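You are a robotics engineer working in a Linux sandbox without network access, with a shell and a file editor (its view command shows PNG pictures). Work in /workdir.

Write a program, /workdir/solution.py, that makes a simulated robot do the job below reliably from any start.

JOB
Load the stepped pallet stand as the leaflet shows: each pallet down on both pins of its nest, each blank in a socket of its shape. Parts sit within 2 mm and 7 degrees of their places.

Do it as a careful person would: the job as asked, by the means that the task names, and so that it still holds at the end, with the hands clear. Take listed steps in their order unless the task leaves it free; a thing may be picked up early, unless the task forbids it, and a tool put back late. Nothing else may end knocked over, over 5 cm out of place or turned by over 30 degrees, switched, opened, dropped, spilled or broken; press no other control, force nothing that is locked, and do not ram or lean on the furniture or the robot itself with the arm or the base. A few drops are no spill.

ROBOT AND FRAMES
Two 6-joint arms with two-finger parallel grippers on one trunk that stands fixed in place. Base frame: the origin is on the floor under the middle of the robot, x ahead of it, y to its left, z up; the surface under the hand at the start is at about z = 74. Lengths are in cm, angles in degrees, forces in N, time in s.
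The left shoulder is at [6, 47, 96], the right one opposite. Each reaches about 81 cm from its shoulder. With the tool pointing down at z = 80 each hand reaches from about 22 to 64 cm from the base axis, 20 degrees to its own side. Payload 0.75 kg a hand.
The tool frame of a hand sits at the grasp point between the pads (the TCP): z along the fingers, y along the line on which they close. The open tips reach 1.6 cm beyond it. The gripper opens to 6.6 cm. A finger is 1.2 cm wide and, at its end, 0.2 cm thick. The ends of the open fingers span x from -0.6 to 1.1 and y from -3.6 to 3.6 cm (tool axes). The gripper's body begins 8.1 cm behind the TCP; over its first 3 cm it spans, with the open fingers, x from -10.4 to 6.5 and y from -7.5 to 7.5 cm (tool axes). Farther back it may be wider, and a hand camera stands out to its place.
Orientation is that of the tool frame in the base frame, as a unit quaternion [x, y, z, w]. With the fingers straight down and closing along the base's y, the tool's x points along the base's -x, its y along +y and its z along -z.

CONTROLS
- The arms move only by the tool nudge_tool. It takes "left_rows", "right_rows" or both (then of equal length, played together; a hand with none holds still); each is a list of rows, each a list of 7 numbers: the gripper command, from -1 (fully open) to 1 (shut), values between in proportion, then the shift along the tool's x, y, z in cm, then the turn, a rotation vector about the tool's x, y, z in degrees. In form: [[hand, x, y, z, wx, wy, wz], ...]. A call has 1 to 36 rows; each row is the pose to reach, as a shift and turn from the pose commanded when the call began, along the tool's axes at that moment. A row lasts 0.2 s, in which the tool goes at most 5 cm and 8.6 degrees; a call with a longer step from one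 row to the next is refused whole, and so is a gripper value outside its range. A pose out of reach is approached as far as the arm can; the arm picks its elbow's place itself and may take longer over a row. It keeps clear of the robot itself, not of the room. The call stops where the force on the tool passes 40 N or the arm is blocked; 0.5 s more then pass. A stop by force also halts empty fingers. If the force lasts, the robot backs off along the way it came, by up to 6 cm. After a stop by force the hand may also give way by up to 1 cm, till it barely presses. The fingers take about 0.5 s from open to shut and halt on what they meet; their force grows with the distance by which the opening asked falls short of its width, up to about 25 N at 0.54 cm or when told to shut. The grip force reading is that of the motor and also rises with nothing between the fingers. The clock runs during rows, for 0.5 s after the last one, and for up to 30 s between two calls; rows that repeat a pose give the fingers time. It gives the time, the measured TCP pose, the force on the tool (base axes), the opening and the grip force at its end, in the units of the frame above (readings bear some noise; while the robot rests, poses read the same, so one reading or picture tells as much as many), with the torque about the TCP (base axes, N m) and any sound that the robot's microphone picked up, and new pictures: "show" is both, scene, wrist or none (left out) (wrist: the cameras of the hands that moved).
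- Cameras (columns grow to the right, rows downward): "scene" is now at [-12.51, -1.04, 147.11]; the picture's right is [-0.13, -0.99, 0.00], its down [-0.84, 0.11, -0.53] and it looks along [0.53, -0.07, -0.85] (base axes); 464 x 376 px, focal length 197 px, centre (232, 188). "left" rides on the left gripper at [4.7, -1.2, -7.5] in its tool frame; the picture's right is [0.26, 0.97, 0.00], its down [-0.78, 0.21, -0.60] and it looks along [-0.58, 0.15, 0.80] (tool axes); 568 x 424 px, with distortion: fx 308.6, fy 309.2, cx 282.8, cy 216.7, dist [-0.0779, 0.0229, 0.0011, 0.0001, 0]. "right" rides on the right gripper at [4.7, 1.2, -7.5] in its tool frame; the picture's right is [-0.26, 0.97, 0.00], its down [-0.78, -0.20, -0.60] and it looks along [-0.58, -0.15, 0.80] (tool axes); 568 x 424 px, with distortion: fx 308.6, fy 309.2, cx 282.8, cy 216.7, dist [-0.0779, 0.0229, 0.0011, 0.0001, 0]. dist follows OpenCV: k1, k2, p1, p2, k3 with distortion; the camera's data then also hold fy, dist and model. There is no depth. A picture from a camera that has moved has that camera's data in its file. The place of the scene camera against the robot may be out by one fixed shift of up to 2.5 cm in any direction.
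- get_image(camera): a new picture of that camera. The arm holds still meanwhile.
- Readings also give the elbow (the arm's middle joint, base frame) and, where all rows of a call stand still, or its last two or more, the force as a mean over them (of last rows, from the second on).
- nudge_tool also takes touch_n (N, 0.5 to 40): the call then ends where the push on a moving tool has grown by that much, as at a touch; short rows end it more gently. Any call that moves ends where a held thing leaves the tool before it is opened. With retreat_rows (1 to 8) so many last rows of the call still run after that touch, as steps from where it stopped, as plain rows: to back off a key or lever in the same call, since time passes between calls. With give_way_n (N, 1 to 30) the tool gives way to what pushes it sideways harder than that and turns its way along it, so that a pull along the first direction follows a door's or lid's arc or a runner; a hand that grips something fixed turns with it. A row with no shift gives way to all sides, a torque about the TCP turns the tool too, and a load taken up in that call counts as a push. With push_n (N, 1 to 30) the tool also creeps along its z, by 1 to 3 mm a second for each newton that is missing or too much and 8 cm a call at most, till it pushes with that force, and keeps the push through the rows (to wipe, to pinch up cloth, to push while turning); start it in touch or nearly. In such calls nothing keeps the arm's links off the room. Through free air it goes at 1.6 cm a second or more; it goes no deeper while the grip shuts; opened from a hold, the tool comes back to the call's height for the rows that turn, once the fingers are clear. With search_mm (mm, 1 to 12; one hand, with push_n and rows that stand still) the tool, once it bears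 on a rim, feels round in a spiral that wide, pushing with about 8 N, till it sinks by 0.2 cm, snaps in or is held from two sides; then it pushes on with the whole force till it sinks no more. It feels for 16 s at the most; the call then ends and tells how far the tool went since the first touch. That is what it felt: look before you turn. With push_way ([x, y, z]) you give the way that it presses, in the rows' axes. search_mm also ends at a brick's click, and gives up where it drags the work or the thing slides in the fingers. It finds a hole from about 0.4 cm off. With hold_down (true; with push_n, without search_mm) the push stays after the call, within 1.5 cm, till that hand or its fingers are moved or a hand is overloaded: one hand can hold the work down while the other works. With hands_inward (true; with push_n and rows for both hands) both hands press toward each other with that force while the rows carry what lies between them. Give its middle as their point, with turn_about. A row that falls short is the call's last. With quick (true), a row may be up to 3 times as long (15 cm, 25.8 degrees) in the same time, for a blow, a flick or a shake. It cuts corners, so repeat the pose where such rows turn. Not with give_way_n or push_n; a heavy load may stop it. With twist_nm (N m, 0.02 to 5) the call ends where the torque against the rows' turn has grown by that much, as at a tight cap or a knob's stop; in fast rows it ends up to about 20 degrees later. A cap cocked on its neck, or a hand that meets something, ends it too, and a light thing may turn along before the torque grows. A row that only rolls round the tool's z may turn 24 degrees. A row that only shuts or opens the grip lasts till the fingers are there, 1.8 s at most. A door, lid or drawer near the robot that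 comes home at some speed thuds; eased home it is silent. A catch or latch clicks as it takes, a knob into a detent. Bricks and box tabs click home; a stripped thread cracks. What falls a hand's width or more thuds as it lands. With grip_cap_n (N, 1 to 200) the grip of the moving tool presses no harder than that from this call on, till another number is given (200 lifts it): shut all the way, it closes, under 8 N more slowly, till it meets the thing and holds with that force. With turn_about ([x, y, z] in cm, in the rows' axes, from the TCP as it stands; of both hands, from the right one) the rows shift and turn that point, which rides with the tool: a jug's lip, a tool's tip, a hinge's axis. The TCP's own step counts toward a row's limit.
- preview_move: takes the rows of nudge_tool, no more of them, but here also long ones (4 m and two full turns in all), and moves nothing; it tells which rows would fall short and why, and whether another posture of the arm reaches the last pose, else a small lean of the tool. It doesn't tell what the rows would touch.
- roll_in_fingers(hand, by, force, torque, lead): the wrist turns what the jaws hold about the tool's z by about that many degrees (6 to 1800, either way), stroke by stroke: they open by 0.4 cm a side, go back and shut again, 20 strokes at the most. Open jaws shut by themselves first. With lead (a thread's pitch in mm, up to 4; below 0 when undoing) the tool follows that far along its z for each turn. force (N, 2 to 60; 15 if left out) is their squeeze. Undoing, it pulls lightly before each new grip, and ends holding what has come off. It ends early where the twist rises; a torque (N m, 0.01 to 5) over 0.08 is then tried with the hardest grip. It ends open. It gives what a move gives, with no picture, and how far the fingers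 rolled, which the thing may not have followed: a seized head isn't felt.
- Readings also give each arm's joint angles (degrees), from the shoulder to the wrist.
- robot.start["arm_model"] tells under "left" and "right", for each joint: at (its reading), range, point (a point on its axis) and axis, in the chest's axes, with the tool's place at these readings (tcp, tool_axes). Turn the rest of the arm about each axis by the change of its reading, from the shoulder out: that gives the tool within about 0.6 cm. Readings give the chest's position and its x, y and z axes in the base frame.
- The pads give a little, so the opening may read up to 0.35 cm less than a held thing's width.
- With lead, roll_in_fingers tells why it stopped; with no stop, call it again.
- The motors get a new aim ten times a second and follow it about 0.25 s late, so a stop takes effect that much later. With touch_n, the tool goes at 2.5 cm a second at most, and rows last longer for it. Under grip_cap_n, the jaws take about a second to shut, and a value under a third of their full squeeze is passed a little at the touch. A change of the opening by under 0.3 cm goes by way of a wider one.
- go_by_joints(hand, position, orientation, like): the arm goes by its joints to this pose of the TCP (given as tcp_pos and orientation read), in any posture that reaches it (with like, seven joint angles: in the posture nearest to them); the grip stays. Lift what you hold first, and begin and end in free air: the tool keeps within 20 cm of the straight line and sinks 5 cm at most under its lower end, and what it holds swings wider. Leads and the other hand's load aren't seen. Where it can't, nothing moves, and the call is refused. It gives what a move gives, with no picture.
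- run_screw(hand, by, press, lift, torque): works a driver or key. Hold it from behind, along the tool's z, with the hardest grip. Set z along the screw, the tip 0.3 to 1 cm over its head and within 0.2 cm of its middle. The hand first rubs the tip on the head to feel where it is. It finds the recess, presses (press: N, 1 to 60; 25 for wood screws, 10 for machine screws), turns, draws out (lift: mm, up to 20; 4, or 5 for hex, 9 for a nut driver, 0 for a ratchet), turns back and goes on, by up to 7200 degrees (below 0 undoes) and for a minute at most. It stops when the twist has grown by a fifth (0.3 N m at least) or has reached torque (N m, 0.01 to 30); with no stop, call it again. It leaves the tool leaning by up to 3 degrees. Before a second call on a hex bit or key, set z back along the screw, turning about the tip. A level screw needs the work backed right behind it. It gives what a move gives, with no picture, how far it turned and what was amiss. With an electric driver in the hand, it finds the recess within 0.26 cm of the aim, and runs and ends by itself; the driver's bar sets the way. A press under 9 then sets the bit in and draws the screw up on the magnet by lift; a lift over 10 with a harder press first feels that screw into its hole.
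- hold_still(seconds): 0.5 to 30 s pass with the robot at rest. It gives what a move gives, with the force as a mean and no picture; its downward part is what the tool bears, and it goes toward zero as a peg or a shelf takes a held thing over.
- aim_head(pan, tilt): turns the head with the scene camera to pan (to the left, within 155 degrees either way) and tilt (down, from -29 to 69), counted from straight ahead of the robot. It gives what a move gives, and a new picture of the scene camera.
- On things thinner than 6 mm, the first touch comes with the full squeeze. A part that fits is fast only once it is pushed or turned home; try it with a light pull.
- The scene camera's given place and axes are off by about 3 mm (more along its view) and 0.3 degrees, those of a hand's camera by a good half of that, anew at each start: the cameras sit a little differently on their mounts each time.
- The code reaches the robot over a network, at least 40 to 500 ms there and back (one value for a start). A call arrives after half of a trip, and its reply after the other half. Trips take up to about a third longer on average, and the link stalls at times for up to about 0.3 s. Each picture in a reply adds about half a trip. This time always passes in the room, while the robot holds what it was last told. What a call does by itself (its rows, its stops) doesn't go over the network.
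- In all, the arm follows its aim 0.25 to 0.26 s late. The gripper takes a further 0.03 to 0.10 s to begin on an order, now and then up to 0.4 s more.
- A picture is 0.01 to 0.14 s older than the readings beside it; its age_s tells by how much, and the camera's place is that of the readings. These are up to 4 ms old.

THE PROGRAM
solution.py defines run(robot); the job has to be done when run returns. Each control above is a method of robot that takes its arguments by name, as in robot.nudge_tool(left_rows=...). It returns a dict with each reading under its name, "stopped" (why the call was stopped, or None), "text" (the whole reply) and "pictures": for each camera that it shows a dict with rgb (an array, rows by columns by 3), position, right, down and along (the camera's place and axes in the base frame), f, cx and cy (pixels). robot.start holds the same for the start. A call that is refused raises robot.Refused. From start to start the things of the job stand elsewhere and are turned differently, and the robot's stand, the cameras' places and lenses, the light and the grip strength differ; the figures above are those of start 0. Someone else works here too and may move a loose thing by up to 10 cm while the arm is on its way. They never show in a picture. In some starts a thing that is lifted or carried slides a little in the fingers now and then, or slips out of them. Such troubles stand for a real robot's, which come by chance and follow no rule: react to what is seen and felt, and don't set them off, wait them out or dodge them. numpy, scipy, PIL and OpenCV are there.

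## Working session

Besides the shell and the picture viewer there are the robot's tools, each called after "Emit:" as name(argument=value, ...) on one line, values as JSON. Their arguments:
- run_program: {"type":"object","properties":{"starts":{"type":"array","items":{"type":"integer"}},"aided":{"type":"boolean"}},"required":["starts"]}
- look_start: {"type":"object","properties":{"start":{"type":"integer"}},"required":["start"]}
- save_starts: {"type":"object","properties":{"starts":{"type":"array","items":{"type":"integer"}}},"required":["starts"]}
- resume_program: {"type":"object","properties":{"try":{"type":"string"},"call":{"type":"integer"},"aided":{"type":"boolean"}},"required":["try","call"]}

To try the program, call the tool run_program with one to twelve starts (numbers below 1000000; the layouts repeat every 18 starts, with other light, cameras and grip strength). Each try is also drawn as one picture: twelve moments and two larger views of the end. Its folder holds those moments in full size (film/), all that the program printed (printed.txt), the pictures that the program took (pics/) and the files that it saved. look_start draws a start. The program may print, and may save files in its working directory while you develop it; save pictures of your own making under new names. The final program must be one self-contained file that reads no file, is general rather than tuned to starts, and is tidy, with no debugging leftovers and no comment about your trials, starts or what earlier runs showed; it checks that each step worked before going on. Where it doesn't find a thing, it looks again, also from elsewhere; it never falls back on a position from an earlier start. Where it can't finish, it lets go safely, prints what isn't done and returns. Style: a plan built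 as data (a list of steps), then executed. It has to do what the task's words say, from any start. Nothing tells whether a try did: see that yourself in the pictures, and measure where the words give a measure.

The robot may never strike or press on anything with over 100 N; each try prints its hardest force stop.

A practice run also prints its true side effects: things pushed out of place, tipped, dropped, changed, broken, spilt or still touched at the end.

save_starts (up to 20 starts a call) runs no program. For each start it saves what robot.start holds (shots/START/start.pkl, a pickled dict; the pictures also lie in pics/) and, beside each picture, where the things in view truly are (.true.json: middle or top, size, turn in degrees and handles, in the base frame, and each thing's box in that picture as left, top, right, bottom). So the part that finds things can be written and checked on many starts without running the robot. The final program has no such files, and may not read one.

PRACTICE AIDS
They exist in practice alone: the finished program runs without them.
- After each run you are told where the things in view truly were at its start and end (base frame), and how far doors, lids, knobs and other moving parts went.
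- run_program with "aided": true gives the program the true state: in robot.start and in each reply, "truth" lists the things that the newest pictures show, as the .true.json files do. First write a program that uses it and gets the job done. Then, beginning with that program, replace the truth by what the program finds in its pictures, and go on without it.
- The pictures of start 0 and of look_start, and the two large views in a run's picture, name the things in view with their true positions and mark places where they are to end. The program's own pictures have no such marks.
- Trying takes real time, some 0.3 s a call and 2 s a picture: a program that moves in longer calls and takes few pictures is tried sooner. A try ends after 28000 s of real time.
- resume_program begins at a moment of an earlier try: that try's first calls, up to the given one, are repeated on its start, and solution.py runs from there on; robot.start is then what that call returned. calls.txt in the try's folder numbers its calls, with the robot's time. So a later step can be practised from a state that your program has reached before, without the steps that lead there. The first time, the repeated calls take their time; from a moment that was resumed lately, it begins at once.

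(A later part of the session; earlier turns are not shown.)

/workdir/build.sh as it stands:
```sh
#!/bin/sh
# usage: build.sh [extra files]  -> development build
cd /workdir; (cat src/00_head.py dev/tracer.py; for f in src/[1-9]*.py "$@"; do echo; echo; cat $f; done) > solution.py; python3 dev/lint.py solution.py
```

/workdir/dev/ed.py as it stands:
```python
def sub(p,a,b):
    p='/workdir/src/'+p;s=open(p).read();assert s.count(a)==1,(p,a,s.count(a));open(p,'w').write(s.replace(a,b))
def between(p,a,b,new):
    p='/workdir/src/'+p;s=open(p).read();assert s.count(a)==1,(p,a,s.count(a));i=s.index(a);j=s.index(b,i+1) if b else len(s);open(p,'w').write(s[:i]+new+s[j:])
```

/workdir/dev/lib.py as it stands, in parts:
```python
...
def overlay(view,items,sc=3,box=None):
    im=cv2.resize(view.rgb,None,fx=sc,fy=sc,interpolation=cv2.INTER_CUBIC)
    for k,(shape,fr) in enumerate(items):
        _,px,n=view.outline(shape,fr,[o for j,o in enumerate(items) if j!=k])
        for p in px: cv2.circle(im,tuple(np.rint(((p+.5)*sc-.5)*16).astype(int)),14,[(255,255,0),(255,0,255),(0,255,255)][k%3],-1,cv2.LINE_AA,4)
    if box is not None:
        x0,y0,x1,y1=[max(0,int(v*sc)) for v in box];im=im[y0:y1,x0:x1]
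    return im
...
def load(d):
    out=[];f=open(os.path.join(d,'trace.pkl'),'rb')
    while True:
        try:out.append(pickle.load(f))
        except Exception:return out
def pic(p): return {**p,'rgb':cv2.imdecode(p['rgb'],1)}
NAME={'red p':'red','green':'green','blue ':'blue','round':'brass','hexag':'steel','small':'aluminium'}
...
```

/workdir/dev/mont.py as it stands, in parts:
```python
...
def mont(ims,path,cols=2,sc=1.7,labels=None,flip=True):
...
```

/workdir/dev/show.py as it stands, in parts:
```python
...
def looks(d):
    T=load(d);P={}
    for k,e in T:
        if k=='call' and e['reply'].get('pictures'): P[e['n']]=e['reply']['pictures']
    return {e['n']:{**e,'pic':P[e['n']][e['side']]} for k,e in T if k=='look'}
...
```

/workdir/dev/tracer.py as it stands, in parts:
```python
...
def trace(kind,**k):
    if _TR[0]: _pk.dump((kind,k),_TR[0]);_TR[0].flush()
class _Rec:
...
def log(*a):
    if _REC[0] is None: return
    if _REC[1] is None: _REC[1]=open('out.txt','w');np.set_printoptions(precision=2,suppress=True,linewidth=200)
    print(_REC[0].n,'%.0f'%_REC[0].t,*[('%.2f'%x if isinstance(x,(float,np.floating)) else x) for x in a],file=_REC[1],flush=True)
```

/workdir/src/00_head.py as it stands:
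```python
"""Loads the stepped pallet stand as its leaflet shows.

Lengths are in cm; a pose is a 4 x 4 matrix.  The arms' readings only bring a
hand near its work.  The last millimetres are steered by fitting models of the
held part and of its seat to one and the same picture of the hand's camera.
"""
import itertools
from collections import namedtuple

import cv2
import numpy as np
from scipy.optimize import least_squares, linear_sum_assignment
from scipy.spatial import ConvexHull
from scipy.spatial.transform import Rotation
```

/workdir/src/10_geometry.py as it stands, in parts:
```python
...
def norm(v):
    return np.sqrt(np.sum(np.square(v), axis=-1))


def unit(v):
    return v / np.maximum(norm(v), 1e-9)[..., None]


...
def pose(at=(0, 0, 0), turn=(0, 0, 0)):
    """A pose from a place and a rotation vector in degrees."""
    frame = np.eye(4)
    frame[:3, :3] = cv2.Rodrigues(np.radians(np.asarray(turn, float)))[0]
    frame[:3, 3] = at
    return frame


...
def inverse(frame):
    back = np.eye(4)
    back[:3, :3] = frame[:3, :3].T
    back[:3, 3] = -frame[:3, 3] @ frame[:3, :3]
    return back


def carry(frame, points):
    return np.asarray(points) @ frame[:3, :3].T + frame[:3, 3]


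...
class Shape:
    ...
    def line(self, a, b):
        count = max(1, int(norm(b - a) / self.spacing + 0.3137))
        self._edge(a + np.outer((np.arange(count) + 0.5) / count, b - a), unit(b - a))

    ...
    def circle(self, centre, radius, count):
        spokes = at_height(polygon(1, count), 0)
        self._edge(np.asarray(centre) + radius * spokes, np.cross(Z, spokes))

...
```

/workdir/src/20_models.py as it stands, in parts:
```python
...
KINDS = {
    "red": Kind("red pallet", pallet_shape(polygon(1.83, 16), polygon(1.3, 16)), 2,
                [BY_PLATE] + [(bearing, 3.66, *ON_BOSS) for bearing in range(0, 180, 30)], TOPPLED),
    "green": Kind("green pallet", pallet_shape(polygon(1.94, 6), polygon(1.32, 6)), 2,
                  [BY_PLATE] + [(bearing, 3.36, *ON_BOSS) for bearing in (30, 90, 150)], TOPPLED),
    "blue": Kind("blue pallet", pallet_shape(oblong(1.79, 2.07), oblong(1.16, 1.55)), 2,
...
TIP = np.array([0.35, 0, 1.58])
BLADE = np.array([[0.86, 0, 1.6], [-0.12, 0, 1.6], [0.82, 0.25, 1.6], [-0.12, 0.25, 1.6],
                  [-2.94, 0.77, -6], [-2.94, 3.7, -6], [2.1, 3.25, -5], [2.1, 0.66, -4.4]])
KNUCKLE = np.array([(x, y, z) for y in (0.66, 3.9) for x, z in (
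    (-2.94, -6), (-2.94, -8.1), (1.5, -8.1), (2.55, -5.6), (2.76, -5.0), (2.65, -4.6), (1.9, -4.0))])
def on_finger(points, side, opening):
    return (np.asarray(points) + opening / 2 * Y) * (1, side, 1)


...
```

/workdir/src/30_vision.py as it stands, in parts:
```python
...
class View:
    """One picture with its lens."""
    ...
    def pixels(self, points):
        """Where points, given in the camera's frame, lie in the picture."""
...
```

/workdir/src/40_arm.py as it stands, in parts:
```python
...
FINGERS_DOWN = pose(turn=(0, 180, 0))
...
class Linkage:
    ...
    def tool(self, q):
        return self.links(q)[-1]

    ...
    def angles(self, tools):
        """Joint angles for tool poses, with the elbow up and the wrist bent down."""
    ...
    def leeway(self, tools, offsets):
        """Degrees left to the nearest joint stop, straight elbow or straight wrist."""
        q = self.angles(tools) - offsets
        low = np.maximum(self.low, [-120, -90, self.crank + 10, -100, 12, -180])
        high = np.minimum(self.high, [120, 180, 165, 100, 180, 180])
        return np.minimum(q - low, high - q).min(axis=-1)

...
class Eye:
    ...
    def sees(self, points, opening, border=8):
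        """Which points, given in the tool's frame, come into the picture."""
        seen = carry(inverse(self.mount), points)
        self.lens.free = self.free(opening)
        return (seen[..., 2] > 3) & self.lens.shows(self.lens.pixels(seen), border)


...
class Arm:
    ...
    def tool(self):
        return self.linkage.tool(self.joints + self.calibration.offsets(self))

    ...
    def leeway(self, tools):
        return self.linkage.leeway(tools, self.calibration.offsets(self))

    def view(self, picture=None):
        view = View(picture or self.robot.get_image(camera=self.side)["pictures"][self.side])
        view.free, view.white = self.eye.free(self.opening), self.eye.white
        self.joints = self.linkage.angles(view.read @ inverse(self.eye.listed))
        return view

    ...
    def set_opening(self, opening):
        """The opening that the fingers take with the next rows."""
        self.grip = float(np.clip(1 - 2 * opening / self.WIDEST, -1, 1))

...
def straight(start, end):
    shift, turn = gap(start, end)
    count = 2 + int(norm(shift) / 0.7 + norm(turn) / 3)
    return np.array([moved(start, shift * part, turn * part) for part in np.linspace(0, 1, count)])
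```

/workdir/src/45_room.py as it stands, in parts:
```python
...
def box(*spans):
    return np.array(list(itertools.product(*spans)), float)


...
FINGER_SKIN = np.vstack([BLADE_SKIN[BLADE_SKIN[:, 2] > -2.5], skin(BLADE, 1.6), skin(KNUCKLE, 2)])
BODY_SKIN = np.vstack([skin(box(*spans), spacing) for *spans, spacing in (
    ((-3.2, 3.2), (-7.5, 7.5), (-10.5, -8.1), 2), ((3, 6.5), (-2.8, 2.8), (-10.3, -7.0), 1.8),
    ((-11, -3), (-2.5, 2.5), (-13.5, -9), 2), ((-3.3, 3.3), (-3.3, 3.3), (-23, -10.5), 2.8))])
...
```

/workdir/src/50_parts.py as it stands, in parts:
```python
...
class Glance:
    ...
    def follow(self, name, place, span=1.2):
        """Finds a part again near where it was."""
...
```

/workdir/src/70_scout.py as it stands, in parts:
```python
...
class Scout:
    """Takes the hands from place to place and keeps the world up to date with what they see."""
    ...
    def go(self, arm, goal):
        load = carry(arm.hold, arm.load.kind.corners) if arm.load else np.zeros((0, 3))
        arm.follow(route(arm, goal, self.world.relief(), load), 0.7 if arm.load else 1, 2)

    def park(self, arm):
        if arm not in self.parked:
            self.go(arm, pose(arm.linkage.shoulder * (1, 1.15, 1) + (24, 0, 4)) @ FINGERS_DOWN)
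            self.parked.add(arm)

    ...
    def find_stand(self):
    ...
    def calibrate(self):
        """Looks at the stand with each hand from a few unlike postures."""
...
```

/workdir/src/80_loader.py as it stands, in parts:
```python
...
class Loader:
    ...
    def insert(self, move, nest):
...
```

```bash
cd /workdir; export OMP_NUM_THREADS=1; cat > dev/crop.py <<'E'
from show import *
# crop.py run:n,n run:n ...  -> crops round the fingertips, raw and overlaid
ims=[];lab=[]
for arg in sys.argv[1:]:
    d,ns=arg.split(':');d='runs/'+d;L=looks(d)
    for n in ns.split(','):
        n=min(L,key=lambda m:abs(m-int(n)));e=L[n];v=View(pic(e['pic']));it=[(KINDS[e['load']].contour,inverse(e['mount'])@e['hold'])] if e['load'] else []
        x,y=v.pixels(carry(inverse(e['mount']),e['hold'][:3,3] if e['load'] else TIP+3*Z));h=85 if not e['load'] or KINDS[e['load']].is_blank else 140
        ims.append(cv2.resize(overlay(v,it,sc=2,box=(x-h,y-h,x+h,y+h)),(340,340),interpolation=cv2.INTER_AREA));lab.append(n)
mont(ims,'/tmp/m.png',4,1,lab)
E
python3 dev/crop.py 014_start4:528,530,536,553,556,559,444,448,455 014_start0:323,344,385; python3 - <<'E'
import sys;sys.path.insert(0,'dev')
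from lib import *
T=load('runs/014_start4')
for k,e in T:
    if k=='call' and e['n']==536: print([ (t) for t in e['reply']['truth'] if 'hex' in t['name']][:2])
    if k=='call' and e['n']==310: print(e['reply']['text'][:600])
E
```

```text
time: 675.2
left_tcp_pos: [28.58, 53.9, 99.74]
left_orientation: [-0.015, 1.0, -0.005, -0.003]
left_wrist_force: [1.9, 0.5, -0.4]
left_moment: [0.01, 0.0, 0.0]
left_gripper_width: 6.46
left_finger_force: 0.0
left_joint angles: [-17.3, -21.6, 0.0, 123.9, 0.3, 78.3, -15.7]
left_elbow: [0.59, 45.66, 126.19]
right_tcp_pos: [32.51, -20.28, 90.28]
right_orientation: [0.852, -0.521, 0.042, 0.041]
right_wrist_force: [-6.9, -8.3, -0.8]
right_moment: [0.13, -0.25, 0.08]
right_gripper_width: 0.0
right_finger_force: 23.1
right_joint angles: [48.2, 12.5, 0.0, 105.1, -6.1, 66.3, -66.3]
right_elbow: [14.19, 
[{'name': 'hexagon steel blank', 'centre': [32.9, -49.2, 75.7], 'size': [2.2, 2.5, 3.4], 'yaw': -138.0, 'tilt': 0, 'foot_top_z': [74.0, 77.4]}, {'name': 'hexagon steel blank', 'centre': [45.8, -30.0, 86.5], 'size': [2.2, 2.5, 3.4], 'yaw': -90.0, 'tilt': 0, 'foot_top_z': [84.8, 88.2]}]
```

View /tmp/m.png

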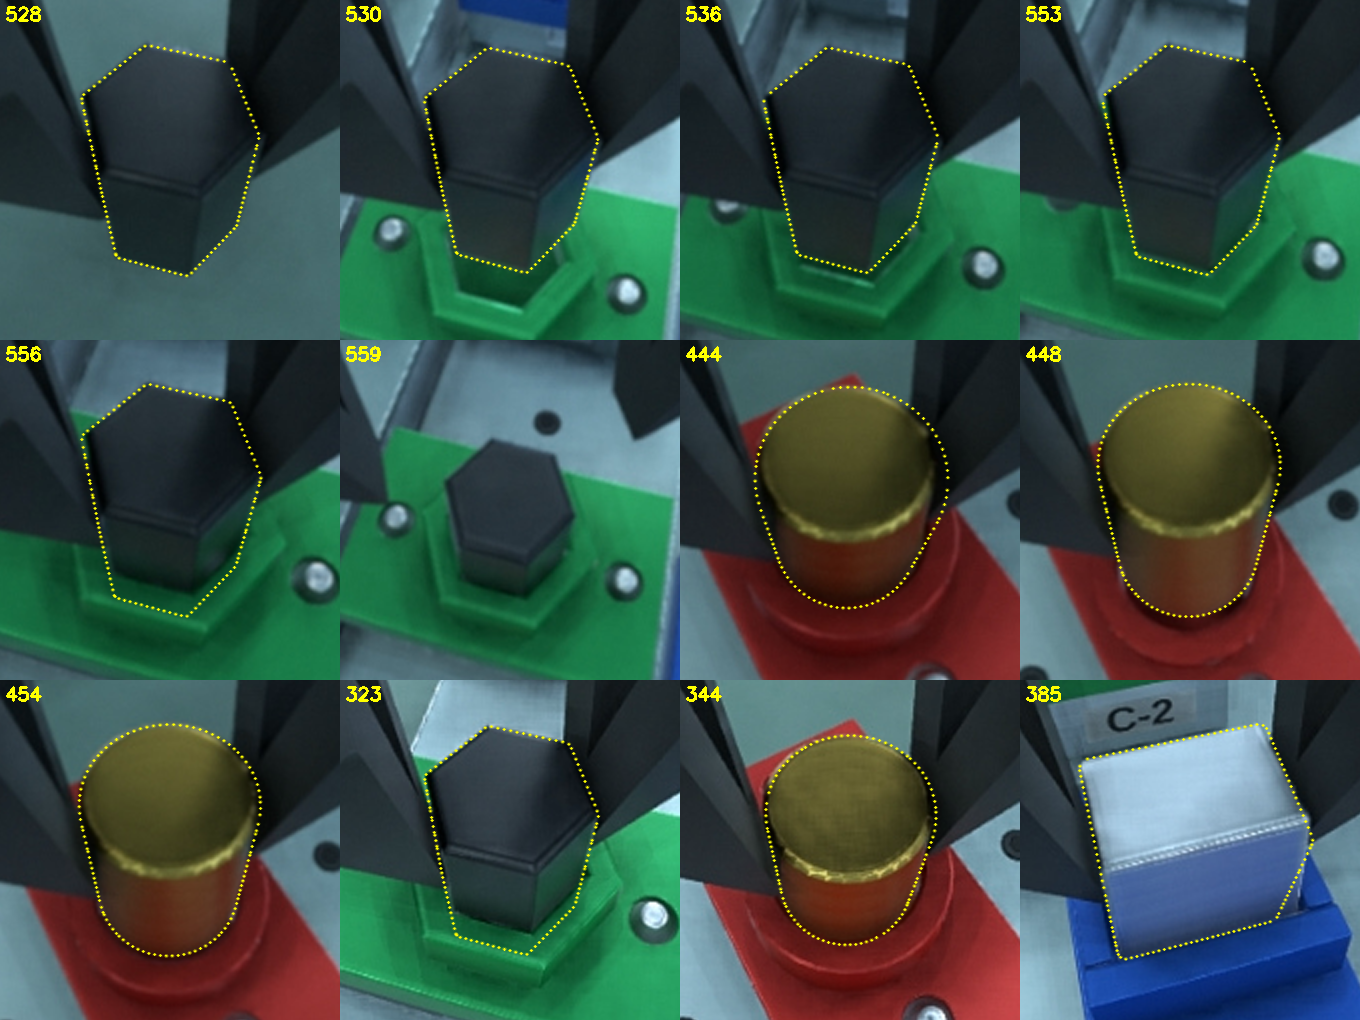

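```bash
cd /workdir; cat > dev/exp8.py <<'E'
def run(robot):
    robot=_Rec(robot);s=Scout(robot);s.find_stand();s.calibrate()
    A={a.side:a for a in s.arms};R,L=A['right'],A['left']
    s.park(L);P=np.array([36,-12,98.])
    s.go(R,pose(P)@FINGERS_DOWN)
    q=np.random.default_rng(1).uniform((-100,-45,25,-90,15,-165),(100,62,150,90,115,165),(400000,6));T=L.linkage.tool(q)
    eye=(T@L.eye.mount)[:,:3,3];c=P+9*Z
    T=T[(L.leeway(T)>6)&(abs(eye[:,2]-c[2]+1)<2)&(abs(norm(eye-c)-33)<3)&(eye[:,1]>12)&(T[:,0,3]>24)]
    pts=P+box((-11,11),(-3,3),(0,15))
    n=L.eye.sees((pts-T[:,None,:3,3])@T[:,:3,:3],6.6,5).sum(1);log(len(T),n.max())
    s.go(L,T[n.argmax()])
    for op in(6.6,2.5):
        for yaw in (-90,-45,0,45,90,135)[::1 if op>5 else -1]:
            g=pose(P,yaw*Z)@FINGERS_DOWN
            if R.leeway(g)<2: continue
            R.set_opening(op);R.follow(R.linkage.angles(straight(R.tool,g)),1,3);v=L.view()
            trace('hand',n=robot.n,cam=L.camera,tool=R.tool,opening=R.opening)
E
./build.sh dev/exp8.py
```

```text
unused: ['linear_sum_assignment', 'terms', 'truth', 'yaw_of']
```

Emit:
run_program(starts=[0], aided=true)

```text
start 0: the program ran to its end; ended at 84 s after 38 calls; force stops 0; side effects: none; picture: runs/015_start0/film.png
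truly, at the start (base frame, cm): blue pallet middle [28.8, -2.8, 75.2], turned -103.0 degrees; small aluminium block middle [68.4, -58.8, 75.7], turned 47.0 degrees; red pallet middle [26.7, -13.5, 75.2], turned -78.0 degrees; round brass blank middle [60.7, -56.0, 75.7], turned 29.0 degrees; green pallet middle [30.7, 10.7, 75.2], turned -89.0 degrees; hexagon steel blank middle [57.4, -74.6, 75.7], turned 29.0 degrees; green pallet middle [42.5, 16.5, 75.2], turned -153.0 degrees; hexagon steel blank middle [41.2, -66.5, 76.1], turned -78.0 degrees; blue pallet middle [43.0, 2.3, 75.2], turned -72.0 degrees; small aluminium block middle [39.8, -86.0, 75.7], turned 153.0 degrees; red pallet middle [44.0, -12.0, 75.2], turned 144.0 degrees; round brass blank middle [61.6, -43.8, 75.7], turned 109.0 degrees; red pallet middle [65.3, -30.2, 75.2], turned -15.0 degrees; round brass blank middle [30.1, -84.6, 75.7], turned 149.0 degrees; green pallet middle [53.2, 7.2, 75.2], turned -107.0 degrees; hexagon steel blank middle [25.0, -48.6, 75.7], turned 175.0 degrees
truly, at the end (base frame, cm): blue pallet middle [28.8, -2.8, 75.2], turned -103.0 degrees; small aluminium block middle [68.4, -58.8, 75.7], turned 47.0 degrees; red pallet middle [26.7, -13.5, 75.2], turned -78.0 degrees; round brass blank middle [60.7, -56.0, 75.7], turned 29.0 degrees; green pallet middle [30.7, 10.7, 75.2], turned -89.0 degrees; hexagon steel blank middle [57.4, -74.6, 75.7], turned 29.0 degrees; green pallet middle [42.5, 16.5, 75.2], turned -153.0 degrees; hexagon steel blank middle [41.2, -66.5, 76.1], turned -78.0 degrees; blue pallet middle [43.0, 2.3, 75.2], turned -72.0 degrees; small aluminium block middle [39.8, -86.0, 75.7], turned 153.0 degrees; red pallet middle [44.0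, -12.0, 75.2], turned 144.0 degrees; round brass blank middle [61.6, -43.8, 75.7], turned 109.0 degrees; red pallet middle [65.3, -30.2, 75.2], turned -15.0 degrees; round brass blank middle [30.1, -84.6, 75.7], turned 149.0 degrees; green pallet middle [53.2, 7.2, 75.2], turned -107.0 degrees; hexagon steel blank middle [25.0, -48.6, 75.7], turned 175.0 degrees
```

```bash
cd /workdir; cat > dev/hand.py <<'E'
from lib import *
T=load('runs/015_start0');P={e['n']:e['reply']['pictures'] for k,e in T if k=='call' and e['reply'].get('pictures')};ims=[]
H=[e for k,e in T if k=='hand']
for e in [H[i] for i in eval(sys.argv[1])]:
    v=View(pic(P[e['n']]['left']));eye=carry(inverse(e['tool']),e['cam'][:3,3]);r=unit(np.cross(Z,eye));print(eye,r)
    # rectify onto the plane through the tool axis that faces the camera
    u,w=np.meshgrid(np.arange(-13,13,1/18),np.arange(-22,3,1/18));px=v.pixels(carry(inverse(e['cam'])@e['tool'],u[...,None]*r+w[...,None]*Z)).astype(np.float32)
    im=cv2.remap(v.rgb,px,None,cv2.INTER_CUBIC);im=(255*(im/255.)**.55).astype(np.uint8)
    pts=np.vstack([BODY_SKIN]+[on_finger(FINGER_SKIN,s,e['opening']) for s in(-1,1)]);n=unit(eye*(1,1,0));t=(eye@n)/((eye-pts)@n);q=eye+(pts-eye)*t[:,None]
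    if len(sys.argv)>2:
      for p in q: cv2.circle(im,(int((p@r+13)*18),int((p[2]+22)*18)),1,(255,255,0),-1)
    for z in range(-20,1,5):
        for x in range(-10,11,5): cv2.drawMarker(im,((x+13)*18,(z+22)*18),(255,0,0),0,6)
    ims.append(im)
mont(ims,'/tmp/m.png',3,1,flip=False)
E
python3 dev/hand.py "[0,1,2,3,4,-1]" o
```

```text
[ 30.   -13.69  -9.2 ] [ 0.42  0.91 -0.  ]
[31.   11.23 -8.83] [-0.34  0.94  0.  ]
[13.51 30.3  -9.1 ] [-0.91  0.41  0.  ]
[-11.82  30.85  -8.86] [-0.93 -0.36  0.  ]
[-29.92  13.7   -8.96] [-0.42 -0.91  0.  ]
[ 30.02 -13.61  -8.94] [ 0.41  0.91 -0.  ]
```

View /tmp/m.png

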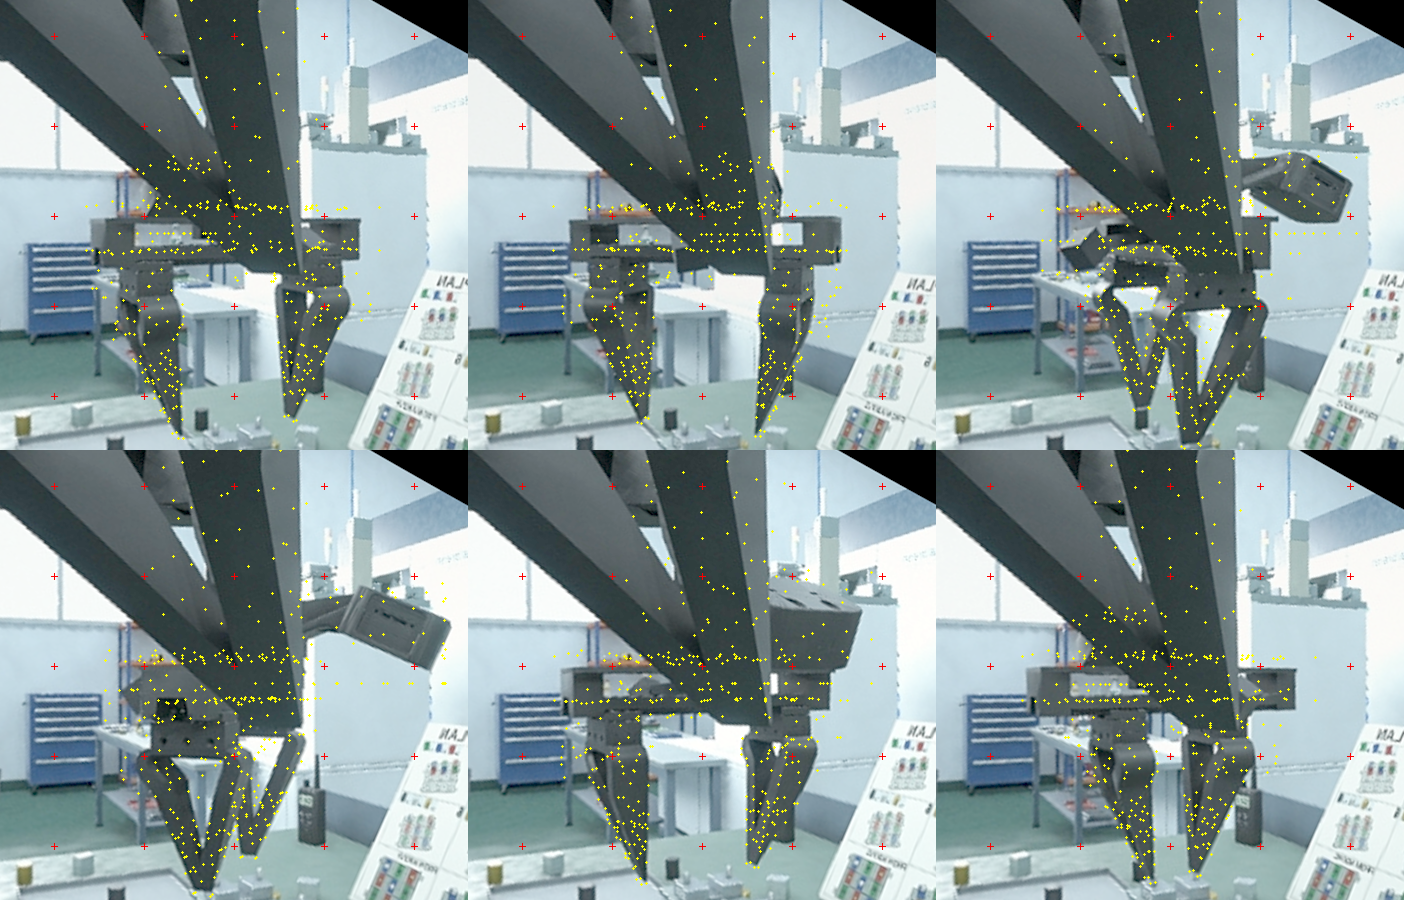

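```bash
cd /workdir; cat > dev/hand.py <<'E'
from lib import *
T=load('runs/015_start0');P={e['n']:e['reply']['pictures'] for k,e in T if k=='call' and e['reply'].get('pictures')};ims=[]
H=[e for k,e in T if k=='hand'];S=28
BX=[((-1.9, 1.5), (-7.5, 7.5), (-9.9, -7.8)), ((1.5, 6.5), (-0.4, 2.6), (-9.9, -7.0)),((-11, -3), (-2.3, 2.3), (-14.5, -9.7))]
for e in [H[i] for i in eval(sys.argv[1])]:
    v=View(pic(P[e['n']]['left']));eye=carry(inverse(e['tool']),e['cam'][:3,3]);r=unit(np.cross(Z,eye))
    u,w=np.meshgrid(np.arange(-10,13,1/S),np.arange(-15,2.5,1/S));px=v.pixels(carry(inverse(e['cam'])@e['tool'],u[...,None]*r+w[...,None]*Z)).astype(np.float32)
    im=cv2.remap(v.rgb,px,None,cv2.INTER_CUBIC);im=(255*np.clip(im/130.,0,1)**.7).astype(np.uint8);n=unit(eye*(1,1,0))
    def pr(pts): t=(eye@n)/((eye-pts)@n);q=eye+(pts-eye)*t[:,None];return np.c_[(q@r+10)*S,(q[:,2]+15)*S].astype(int)
    for b in BX:
        c=box(*b);q=pr(c)
        for i in range(8):
            for j in range(i):
                if (c[i]!=c[j]).sum()==1: cv2.line(im,tuple(q[i]),tuple(q[j]),(255,255,0),1)
    for s in(-1,1):
        for B in(BLADE,KNUCKLE): cv2.polylines(im,[cv2.convexHull(pr(on_finger(B,s,e['opening'])).astype(np.int32))],True,(255,0,255),1)
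    ims.append(im)
mont(ims,'/tmp/m.png',2,1,flip=False)
E
python3 dev/hand.py "[-4,-3,-2,-5]"
```

```text
(no output)
```

View /tmp/m.png

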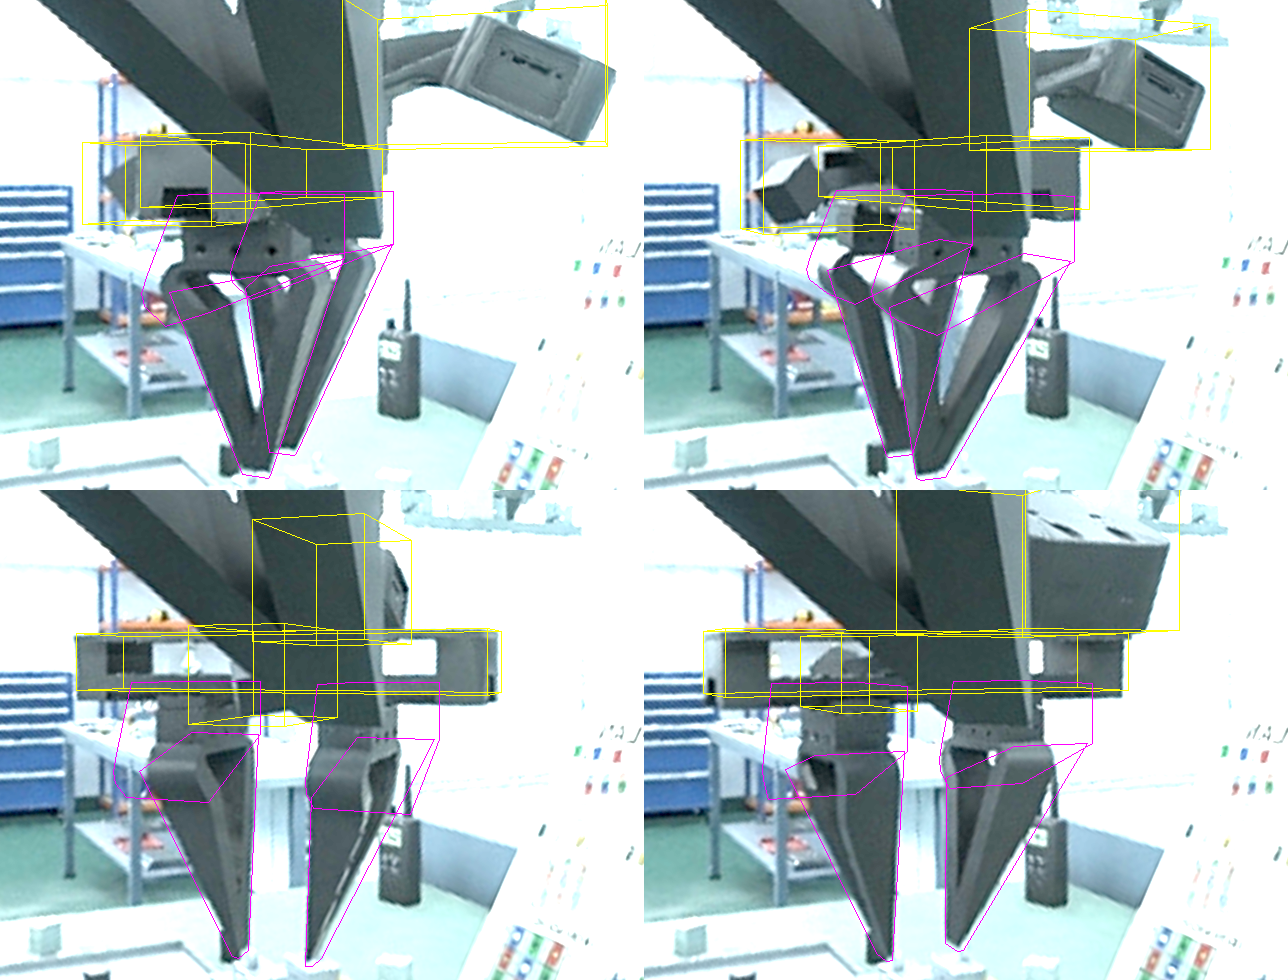

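```bash
cd /workdir; export OMP_NUM_THREADS=1 OPENBLAS_NUM_THREADS=1; cd dev; python3 - <<'E'
from ed import *
between('45_room.py','    ((-3.2, 3.2), (-7.5, 7.5)','PLATFORM =','''    ((-2, 1.8), (-7.5, 7.5), (-10, -7.8), 1.8), ((1.8, 6.5), (-2.7, 2.7), (-10, -7.0), 1.8),
    ((-11, -3), (-2.3, 2.3), (-14.5, -9.6), 2), ((-3.3, 3.3), (-3.3, 3.3), (-23, -9.5), 2.8))])
''')
E
cd ..; cat > dev/moves.py <<'E'
from lib import *
# where things appeared that the hands did not put there
for d in sys.argv[1:]:
    seen=[];T=load(d);last=None;tcps=[]
    for k,e in T:
        if k!='call': continue
        r=e['reply']
        for s in('left','right'):
            if s+'_tcp_pos' in r and r[s+'_tcp_pos'][2]<79.5: tcps.append(r[s+'_tcp_pos'])
        for t in r.get('truth',[]):
            n=NAME.get(t['name'][:5]);c=np.array(t['centre'])
            if not n or c[2]>77.5: continue
            if not any(m==n and norm(p-c)<1 for m,p,_ in seen):
                near=[(p,y) for m,p,y in seen if m==n and norm(p-c)<11]
                if near and e['n']>30: print(d[5:],e['n'],n,c,t['yaw'],t['tilt'],'from',[(p[:2],y,round(norm(p-c),1)) for p,y in near])
                seen.append((n,c,t['yaw']))
E
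python3 dev/moves.py runs/014_* runs/010_* | cut -c1-220; cat dev/plan.py; (python3 dev/det.py "range(0,18,2)" /tmp/a.pkl & python3 dev/det.py "range(1,18,2)" /tmp/b.pkl; wait) | cut -c1-230; python3 -c "
import pickle
pickle.dump({**pickle.load(open('/tmp/a.pkl','rb')),**pickle.load(open('/tmp/b.pkl','rb'))},open('dev/worlds.pkl','wb'))"
```

```text
014_start0 37 blue [37.2 -8.  75.2] -106.0 0 from [(array([28.8, -2.8]), -103.0, np.float64(9.9))]
014_start0 46 blue [37.  -8.2 77. ] -106.0 1 from [(array([28.8, -2.8]), -103.0, np.float64(10.0)), (array([37.2, -8. ]), -106.0, np.float64(1.8))]
014_start0 75 green [30.7 10.4 76.7] -89.0 1 from [(array([30.7, 10.7]), -89.0, np.float64(1.5))]
014_start0 98 red [ 26.7 -13.6  77.4] -77.0 0 from [(array([ 26.7, -13.5]), -78.0, np.float64(2.2))]
014_start0 124 red [ 44.  -12.4  77. ] 144.0 1 from [(array([ 44., -12.]), 144.0, np.float64(1.8))]
014_start0 144 blue [42.8  2.1 77. ] -71.0 1 from [(array([43. ,  2.3]), -72.0, np.float64(1.8))]
014_start0 166 green [42.6 16.4 77.1] -153.0 0 from [(array([42.5, 16.5]), -153.0, np.float64(1.9))]
014_start0 170 green [30.6 -0.3 75.2] -90.0 1 from [(array([30.7, 10.4]), -89.0, np.float64(10.8))]
014_start0 181 green [30.6 -0.3 77.2] -91.0 1 from [(array([30.7, 10.4]), -89.0, np.float64(10.7)), (array([30.6, -0.3]), -90.0, np.float64(2.0))]
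014_start0 203 green [53.1  7.1 77. ] -107.0 1 from [(array([53.2,  7.2]), -107.0, np.float64(1.8))]
014_start0 239 red [ 65.3 -30.2  76.6] -15.0 1 from [(array([ 65.3, -30.2]), -15.0, np.float64(1.4))]
014_start0 267 blue [59.8 -6.3 76.7] 153.0 1 from [(array([60.1, -6.2]), 153.0, np.float64(1.5))]
014_start0 354 brass [ 60.4 -55.9  77.3] 29.0 1 from [(array([ 60.7, -56. ]), 29.0, np.float64(1.6))]
014_start0 442 brass [ 61.2 -43.8  77.3] 109.0 1 from [(array([ 61.6, -43.8]), 109.0, np.float64(1.6))]
014_start1 37 blue [35.1 -8.5 77.1] -113.0 0 from [(array([35.1, -8.4]), -113.0, np.float64(1.9))]
014_start1 58 green [38.   4.6 77. ] -137.0 0 from [(array([37.9,  4.8]), -137.0, np.float64(1.8))]
014_start1 80 red [44.4 -9.1 76.7] 168.0 1 from [(array([45., -9.]), 167.0, np.float64(1.6)), (array([ 47.9, -18. ]), 75.0, np.float64(9.7))]
014_start1 100 red [ 36.1 -20.1  77.4] 154.0 1 from [(array([ 36. , -19.9]), 154.0, np.float64(2.2))]
014_start1 147 green [27.   4.7 77. ] -4.0 0 from [(array([27. ,  4.8]), -4.0, np.float64(1.8))]
014_start1 168 green [ 23.7 -16.3  77.5] -5.0 0 from [(array([ 23.6, -16.1]), -5.0, np.float64(2.3))]
014_start1 198 red [ 47.8 -18.   77.3] 75.0 0 from [(array([45., -9.]), 167.0, np.float64(9.7)), (array([ 47.9, -18. ]), 75.0, np.float64(2.1)), (array([44.4, -9.1]), 168.0, np.float64(9.5))]
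014_start1 220 blue [47.3  5.  76.5] 13.0 1 from [(array([47.5,  4.7]), 13.0, np.float64(1.3))]
014_start2 46 blue [24.3 12.9 77.5] -103.0 0 from [(array([24.5, 13. ]), -103.0, np.float64(2.3))]
014_start2 50 blue [26.4 10.1 75.2] -135.0 0 from [(array([24.5, 13. ]), -103.0, np.float64(3.5)), (array([24.3, 12.9]), -103.0, np.float64(4.2))]
014_start2 61 blue [26.3  9.8 77. ] -135.0 0 from [(array([24.5, 13. ]), -103.0, np.float64(4.1)), (array([24.3, 12.9]), -103.0, np.float64(3.7)), (array([26.4, 10.1]), -135.0, np.float64(1.8))]
014_start2 111 red [36.   7.8 77.4] -104.0 0 from [(array([36. ,  7.8]), -103.0, np.float64(2.2))]
014_start2 134 red [55.2 -1.3 75.2] 74.0 0 from [(array([ 55.9, -11.2]), -132.0, np.float64(9.9)), (array([53.5,  5. ]), 57.0, np.float64(6.5))]
014_start2 144 red [ 55.7 -11.6  76.7] -132.0 1 from [(array([ 55.9, -11.2]), -132.0, np.float64(1.6)), (array([55.2, -1.3]), 74.0, np.float64(10.4))]
014_start2 184 blue [28.5 10.1 75.2] -179.0 0 from [(array([24.5, 13. ]), -103.0, np.float64(4.9)), (array([35.1, 18.2]), 4.0, np.float64(10.4)), (array([24.3, 12.9]), -103.0, np.float64(5.5)), (array([26.4, 10.1]), -135
014_start2 189 blue [28.2  9.8 76.7] -179.0 1 from [(array([24.5, 13. ]), -103.0, np.float64(5.1)), (array([35.1, 18.2]), 4.0, np.float64(11.0)), (array([24.3, 12.9]), -103.0, np.float64(5.0)), (array([26.4, 10.1]), -135
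014_start2 211 green [40.9 29.1 77.4] 122.0 1 from [(array([41. , 29.1]), 123.0, np.float64(2.2))]
014_start2 232 green [54.  34.2 77.2] -17.0 1 from [(array([54.1, 34.2]), -18.0, np.float64(2.0))]
014_start2 247 green [28.2  9.8 76.7] 1.0 1 from [(array([28.6, 10.2]), 0.0, np.float64(1.6))]
014_start4 71 blue [37.5 -3.1 76.8] 123.0 1 from [(array([37.6, -3. ]), 123.0, np.float64(1.6))]
014_start4 97 green [24.6  0.5 76.9] -174.0 1 from [(array([24.6,  0.9]), -174.0, np.float64(1.7))]
014_start4 122 red [27.  -4.6 75.2] -72.0 0 from [(array([ 22.2, -11.7]), -77.0, np.float64(8.6)), (array([ 35.8, -11.2]), 83.0, np.float64(11.0))]
014_start4 132 red [ 54.4 -11.1  76.6] 137.0 1 from [(array([ 54.6, -10.9]), 137.0, np.float64(1.4))]
014_start4 166 red [26.9 -4.8 77. ] -72.0 1 from [(array([ 22.2, -11.7]), -77.0, np.float64(8.5)), (array([27. , -4.6]), -72.0, np.float64(1.8))]
014_start4 199 blue [28.9  0.7 75.2] -90.0 1 from [(array([37.6, -3. ]), 123.0, np.float64(9.5)), (array([37.5, -3.1]), 123.0, np.float64(9.5))]
014_start4 210 blue [28.7  0.5 77. ] -90.0 1 from [(array([37.6, -3. ]), 123.0, np.float64(9.7)), (array([37.5, -3.1]), 123.0, np.float64(9.5)), (array([28.9,  0.7]), -90.0, np.float64(1.8))]
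014_start4 233 green [50.5 14.7 77.1] 165.0 1 from [(array([50.4, 14.7]), 165.0, np.float64(1.9))]
014_start4 237 green [30.5  0.1 75.5] 90.0 1 from [(array([24.6,  0.9]), -174.0, np.float64(6.0)), (array([24.6,  0.5]), -174.0, np.float64(6.1))]
014_start4 248 green [30.5  0.2 76.9] 91.0 0 from [(array([24.6,  0.9]), -174.0, np.float64(6.2)), (array([24.6,  0.5]), -174.0, np.float64(5.9)), (array([30.5,  0.1]), 90.0, np.float64(1.4))]
014_start4 273 green [39.5 12.1 77.1] 59.0 1 from [(array([39.7, 12. ]), 59.0, np.float64(1.9))]
014_start4 308 red [ 35.6 -11.4  77. ] 83.0 1 from [(array([ 35.8, -11.2]), 83.0, np.float64(1.8)), (array([26.9, -4.8]), -72.0, np.float64(10.9))]
014_start4 347 blue [54.2  3.3 76.6] -97.0 1 from [(array([54.4,  3.3]), -97.0, np.float64(1.4))]
014_start4 352 blue [30.4  0.1 75.2] 135.0 0 from [(array([37.6, -3. ]), 123.0, np.float64(7.8)), (array([37.5, -3.1]), 123.0, np.float64(8.0)), (array([28.9,  0.7]), -90.0, np.float64(1.6)), (array([28.7,  0.5]), -90.0,
014_start4 364 blue [30.1  0.  77.1] 135.0 1 from [(array([37.6, -3. ]), 123.0, np.float64(8.3)), (array([37.5, -3.1]), 123.0, np.float64(8.0)), (array([28.9,  0.7]), -90.0, np.float64(2.4)), (array([28.7,  0.5]), -90.0,
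014_start4 527 steel [ 56.6 -49.9  77.3] -159.0 1 from [(array([ 57.2, -49.8]), -158.0, np.float64(1.7))]
010_start0 44 blue [28.7 -3.  77.1] -104.0 1 from [(array([28.8, -2.8]), -103.0, np.float64(1.9))]
010_start0 63 green [30.6 10.5 76.7] -89.0 1 from [(array([30.7, 10.7]), -89.0, np.float64(1.5))]
010_start0 86 red [ 26.5 -13.8  77.5] -78.0 1 from [(array([ 26.7, -13.5]), -78.0, np.float64(2.3))]
010_start1 62 green [37.9  4.5 77.2] -137.0 1 from [(array([37.9,  4.8]), -137.0, np.float64(2.0))]
010_start1 91 red [44.7 -9.1 77. ] 168.0 0 from [(array([45., -9.]), 167.0, np.float64(1.8)), (array([ 47.9, -18. ]), 75.0, np.float64(9.6))]
010_start2 45 blue [24.4 12.9 77.4] -103.0 1 from [(array([24.5, 13. ]), -103.0, np.float64(2.2))]
010_start2 49 blue [25.8 10.3 76. ] -135.0 1 from [(array([24.5, 13. ]), -103.0, np.float64(3.1)), (array([24.4, 12.9]), -103.0, np.float64(3.3))]
010_start2 154 red [35.8  7.8 77.4] -103.0 0 from [(array([36. ,  7.8]), -103.0, np.float64(2.2))]
from lib import *
import time
R={**pickle.load(open('/tmp/a.pkl','rb')),**pickle.load(open('/tmp/b.pkl','rb'))}
col=dict(zip(NESTS,[{'r':'red','g':'green','b':'blue'}[c] for c in'brggbrrgb']))
for s in eval(sys.argv[1]):
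    r=R[s];cal=Calibration(74.);cal.values=r['values'];arms=list(fake_arms(s,cal).values());W=World(cal);W.board=r['board'];W.tray=r['tray'];W.bare=r['bare'];t=time.time()
    for n in KINDS:
        for m,p,pr in sorted([x for x in r['parts'] if x[0]==n],key=lambda x:-x[2])[:3]:
            q=Part(m,p);q.proof=1;W.parts.append(q);W.trodden|=norm(CHART-q.middle[:2])<q.kind.radius+1.5
    o=f'{s}:'
    for blank in(0,1):
        for nest in NESTS[::-1]:
            n=BLANK_FOR[col[nest]] if blank else col[nest];seat=W.stand@W.seat(KINDS[n],nest);o+=' '
            for k in range(4):
                P=[Planner(W,arms,p,seat) for p in W.loose(n)]
                if not P: o+='none';break
                M=[p.first_move() for p in P]
                if min(m.cost for m in M)>21:
                    for p in P:p.allow_stops()
                    M=[p.first_move() for p in P]
                p,m=min(zip(P,M),key=lambda x:x[1].cost)
                if m.cost==np.inf: o+='FAIL'+str([(q.part.name,q.part.middle.round(),q.table(q.part.pose[None],24).min().round(1),q.costs[:,0].min().round(1),len(q.places)) for q in P]);p.part.nest=nest;break
                m2,fin=p.next_move(m.arm,m.grasp);lean=lambda T:round(180-tilt_of(T))
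                o+=f"{m.arm.side[0].upper()}{m.cost:.0f}"+(f"({m.grasp.width}/{lean(m.goal@m.grasp.tool)}>{lean(m2.goal@m.grasp.tool)})" if m.cost>14 and(not fin or k==0) else '');p.part.pose=m2.goal
                if fin: p.part.nest=nest;break
    print(o,round(time.time()-t),flush=True)
1 t=13 tray 0.61 (array([ -1.2, -32.2]), 0) |re 1.5 1.2 0.4 |gr 1.5 1.3 1.2 |bl 1.7 1.3 0.9 |br 1.5 0.7 0.5 |st 1.3 1.3 1.2 |al 1.4 1.0 0.9? 0.0?
3 t=15 tray 0.55 (array([ -1.4, -32. ]), -2) |re 2.3 1.5 1.5 |gr 2.2 1.6 1.6 |bl 2.3? 1.7 1.7 |br 1.4 0.9 0.4 |st 1.2 0.7 0.6 0.0?/89 |al 1.4 0.6? 0.6 0.1?
5 t=19 tray 0.53 (array([ -3.1, -29.7]), -6) |re 1.8 1.5 1.0 |gr 1.9 1.7 1.5 |bl 1.6 1.3 1.2 |br 2.2 1.6 1.5 |st 2.5 1.4 0.7 0.0? |al 1.4 1.1 1.0?
7 t=12 tray 0.62 (array([ -0.9, -36.3]), 2) |re 1.9 1.8 1.8 |gr 2.4 2.3 2.2 |bl 2.8 2.1 1.3 |br 1.6 1.2 1.0 |st 2.8 1.5 0.6 |al 1.1 0.9 0.9?
9 t=15 tray 0.52 (array([ -2.2, -37.6]), 4) |re 2.7 2.1 1.0 |gr 1.8 1.6 0.8 |bl 1.9 1.9 1.5 |br 1.5 1.4 1.0 |st 1.3 1.2 0.5 0.0? |al 1.1? 0.9 0.4
11 t=21 tray 0.57 (array([ -1.4, -32.4]), 0) |re 1.5 1.3 0.9 |gr 1.6 1.4 1.4 |bl 1.7 1.3 0.8 |br 1.7 1.2 0.5 |st 2.1 0.4 0.1 |al 1.5 0.9 0.9? 0.0?
13 t=14 tray 0.63 (array([ -1.2, -32.5]), 0) |re 2.6 1.8 1.1 |gr 2.3 2.2 0.5 |bl 2.5 2.4 1.6 |br 1.4 1.0 0.4 |st 1.7 1.5 0.6 |al 2.0 1.5? 1.3 0.0?/89
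15 t=18 tray 0.54 (array([ -6.9, -31.6]), 4) |re 2.5 2.1 1.0 |gr 2.6 2.3 1.9 |bl 1.9 1.5 1.5? |br 2.2 2.0 1.9 |st 2.0 1.3 0.9 0.0?/89 |al 2.8 2.4? 1.6 0.0?
17 t=18 tray 0.58 (array([ -2. , -32.3]), 0) |re 1.5 1.5 0.8 |gr 1.6 1.0 1.0 |bl 1.4 1.3 0.9? |br 2.1 1.5 1.2 |st 2.1 2.0 1.2 0.0?/89 0.0? |al 1.3 1.2? 1.0
0 t=12 tray 0.57 (array([ -1.1, -32.3]), 2) |re 2.3 1.8 1.2 |gr 2.7 2.3 2.0 |bl 2.5 1.8 1.4 |br 1.8 1.4 0.5 |st 1.6 1.3 0.8 |al 1.4 1.3 1.2? 0.1? 0.0?
2 t=23 tray 0.55 (array([ -2.2, -32.7]), 0) |re 2.2 2.0 0.6 |gr 1.8 1.6 0.6 |bl 1.8 1.5 1.0 |br 1.0 0.5 0.3 |st 2.4 2.2 0.4 0.0? |al 1.6? 1.2 0.9 0.0?
4 t=17 tray 0.54 (array([ -0.8, -32.1]), 2) |re 1.5 1.3 0.7 |gr 2.0 1.6 1.5 |bl 1.9 1.8 1.0 |br 1.3 0.7 0.4 |st 2.0 0.9 0.0 0.0? |al 1.2 0.9? 0.9
6 t=16 tray 0.67 (array([ -2.8, -31.6]), 0) |re 2.2 1.5 1.5 |gr 1.9 1.6 1.1 |bl 2.2 2.2 2.1 |br 1.7 1.7 1.3 |st 1.2 1.1 0.6/89 |al 2.1 1.2? 0.5 0.0?/89
8 t=18 tray 0.53 (array([ -4.2, -35.1]), -16) |re 2.1 0.6 0.4 |gr 2.3 1.5 1.5 |bl 1.0 1.0 0.5 |br 1.6 1.3 0.9 |st 0.7 0.7 0.5 |al 1.3 1.3 0.9 0.0?/89
10 t=18 tray 0.51 (array([ -5.8, -30.2]), 2) |re 2.0 1.3 0.8 |gr 1.7 1.6 1.3 |bl 1.9 1.8 1.5 |br 1.2 0.9 0.9 |st 2.0/89 1.1 0.9 0.0? |al 1.1 0.9 0.9
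12 t=16 tray 0.53 (array([ -0. , -30.7]), 7) |re 1.2 1.0 0.8 |gr 2.9 2.8 1.2 |bl 1.6 1.5? 1.3 |br 1.3 1.1 0.8 |st 1.4 1.3 1.2 0.0?/89 |al 1.8 0.9? 0.5 0.0? 0.0?
14 t=16 tray 0.53 (array([ -1.6, -32.8]), 0) |re 3.2 2.0 1.6 |gr 1.7 1.6 0.5 |bl 2.7 2.6 1.1 |br 1.4 1.1 0.7/52 |st 2.3 1.8 1.7 |al 1.4 1.1 1.1 0.1?/88 0.0?/89
16 t=14 tray 0.52 (array([ -1.7, -32.7]), 0) |re 2.0 1.7 1.6 |gr 2.2 1.5 1.1 |bl 2.1 2.1 2.0 |br 1.3 1.1 1.0 |st 1.9 1.8 1.7 |al 1.7 1.3 0.6? 0.0?
```

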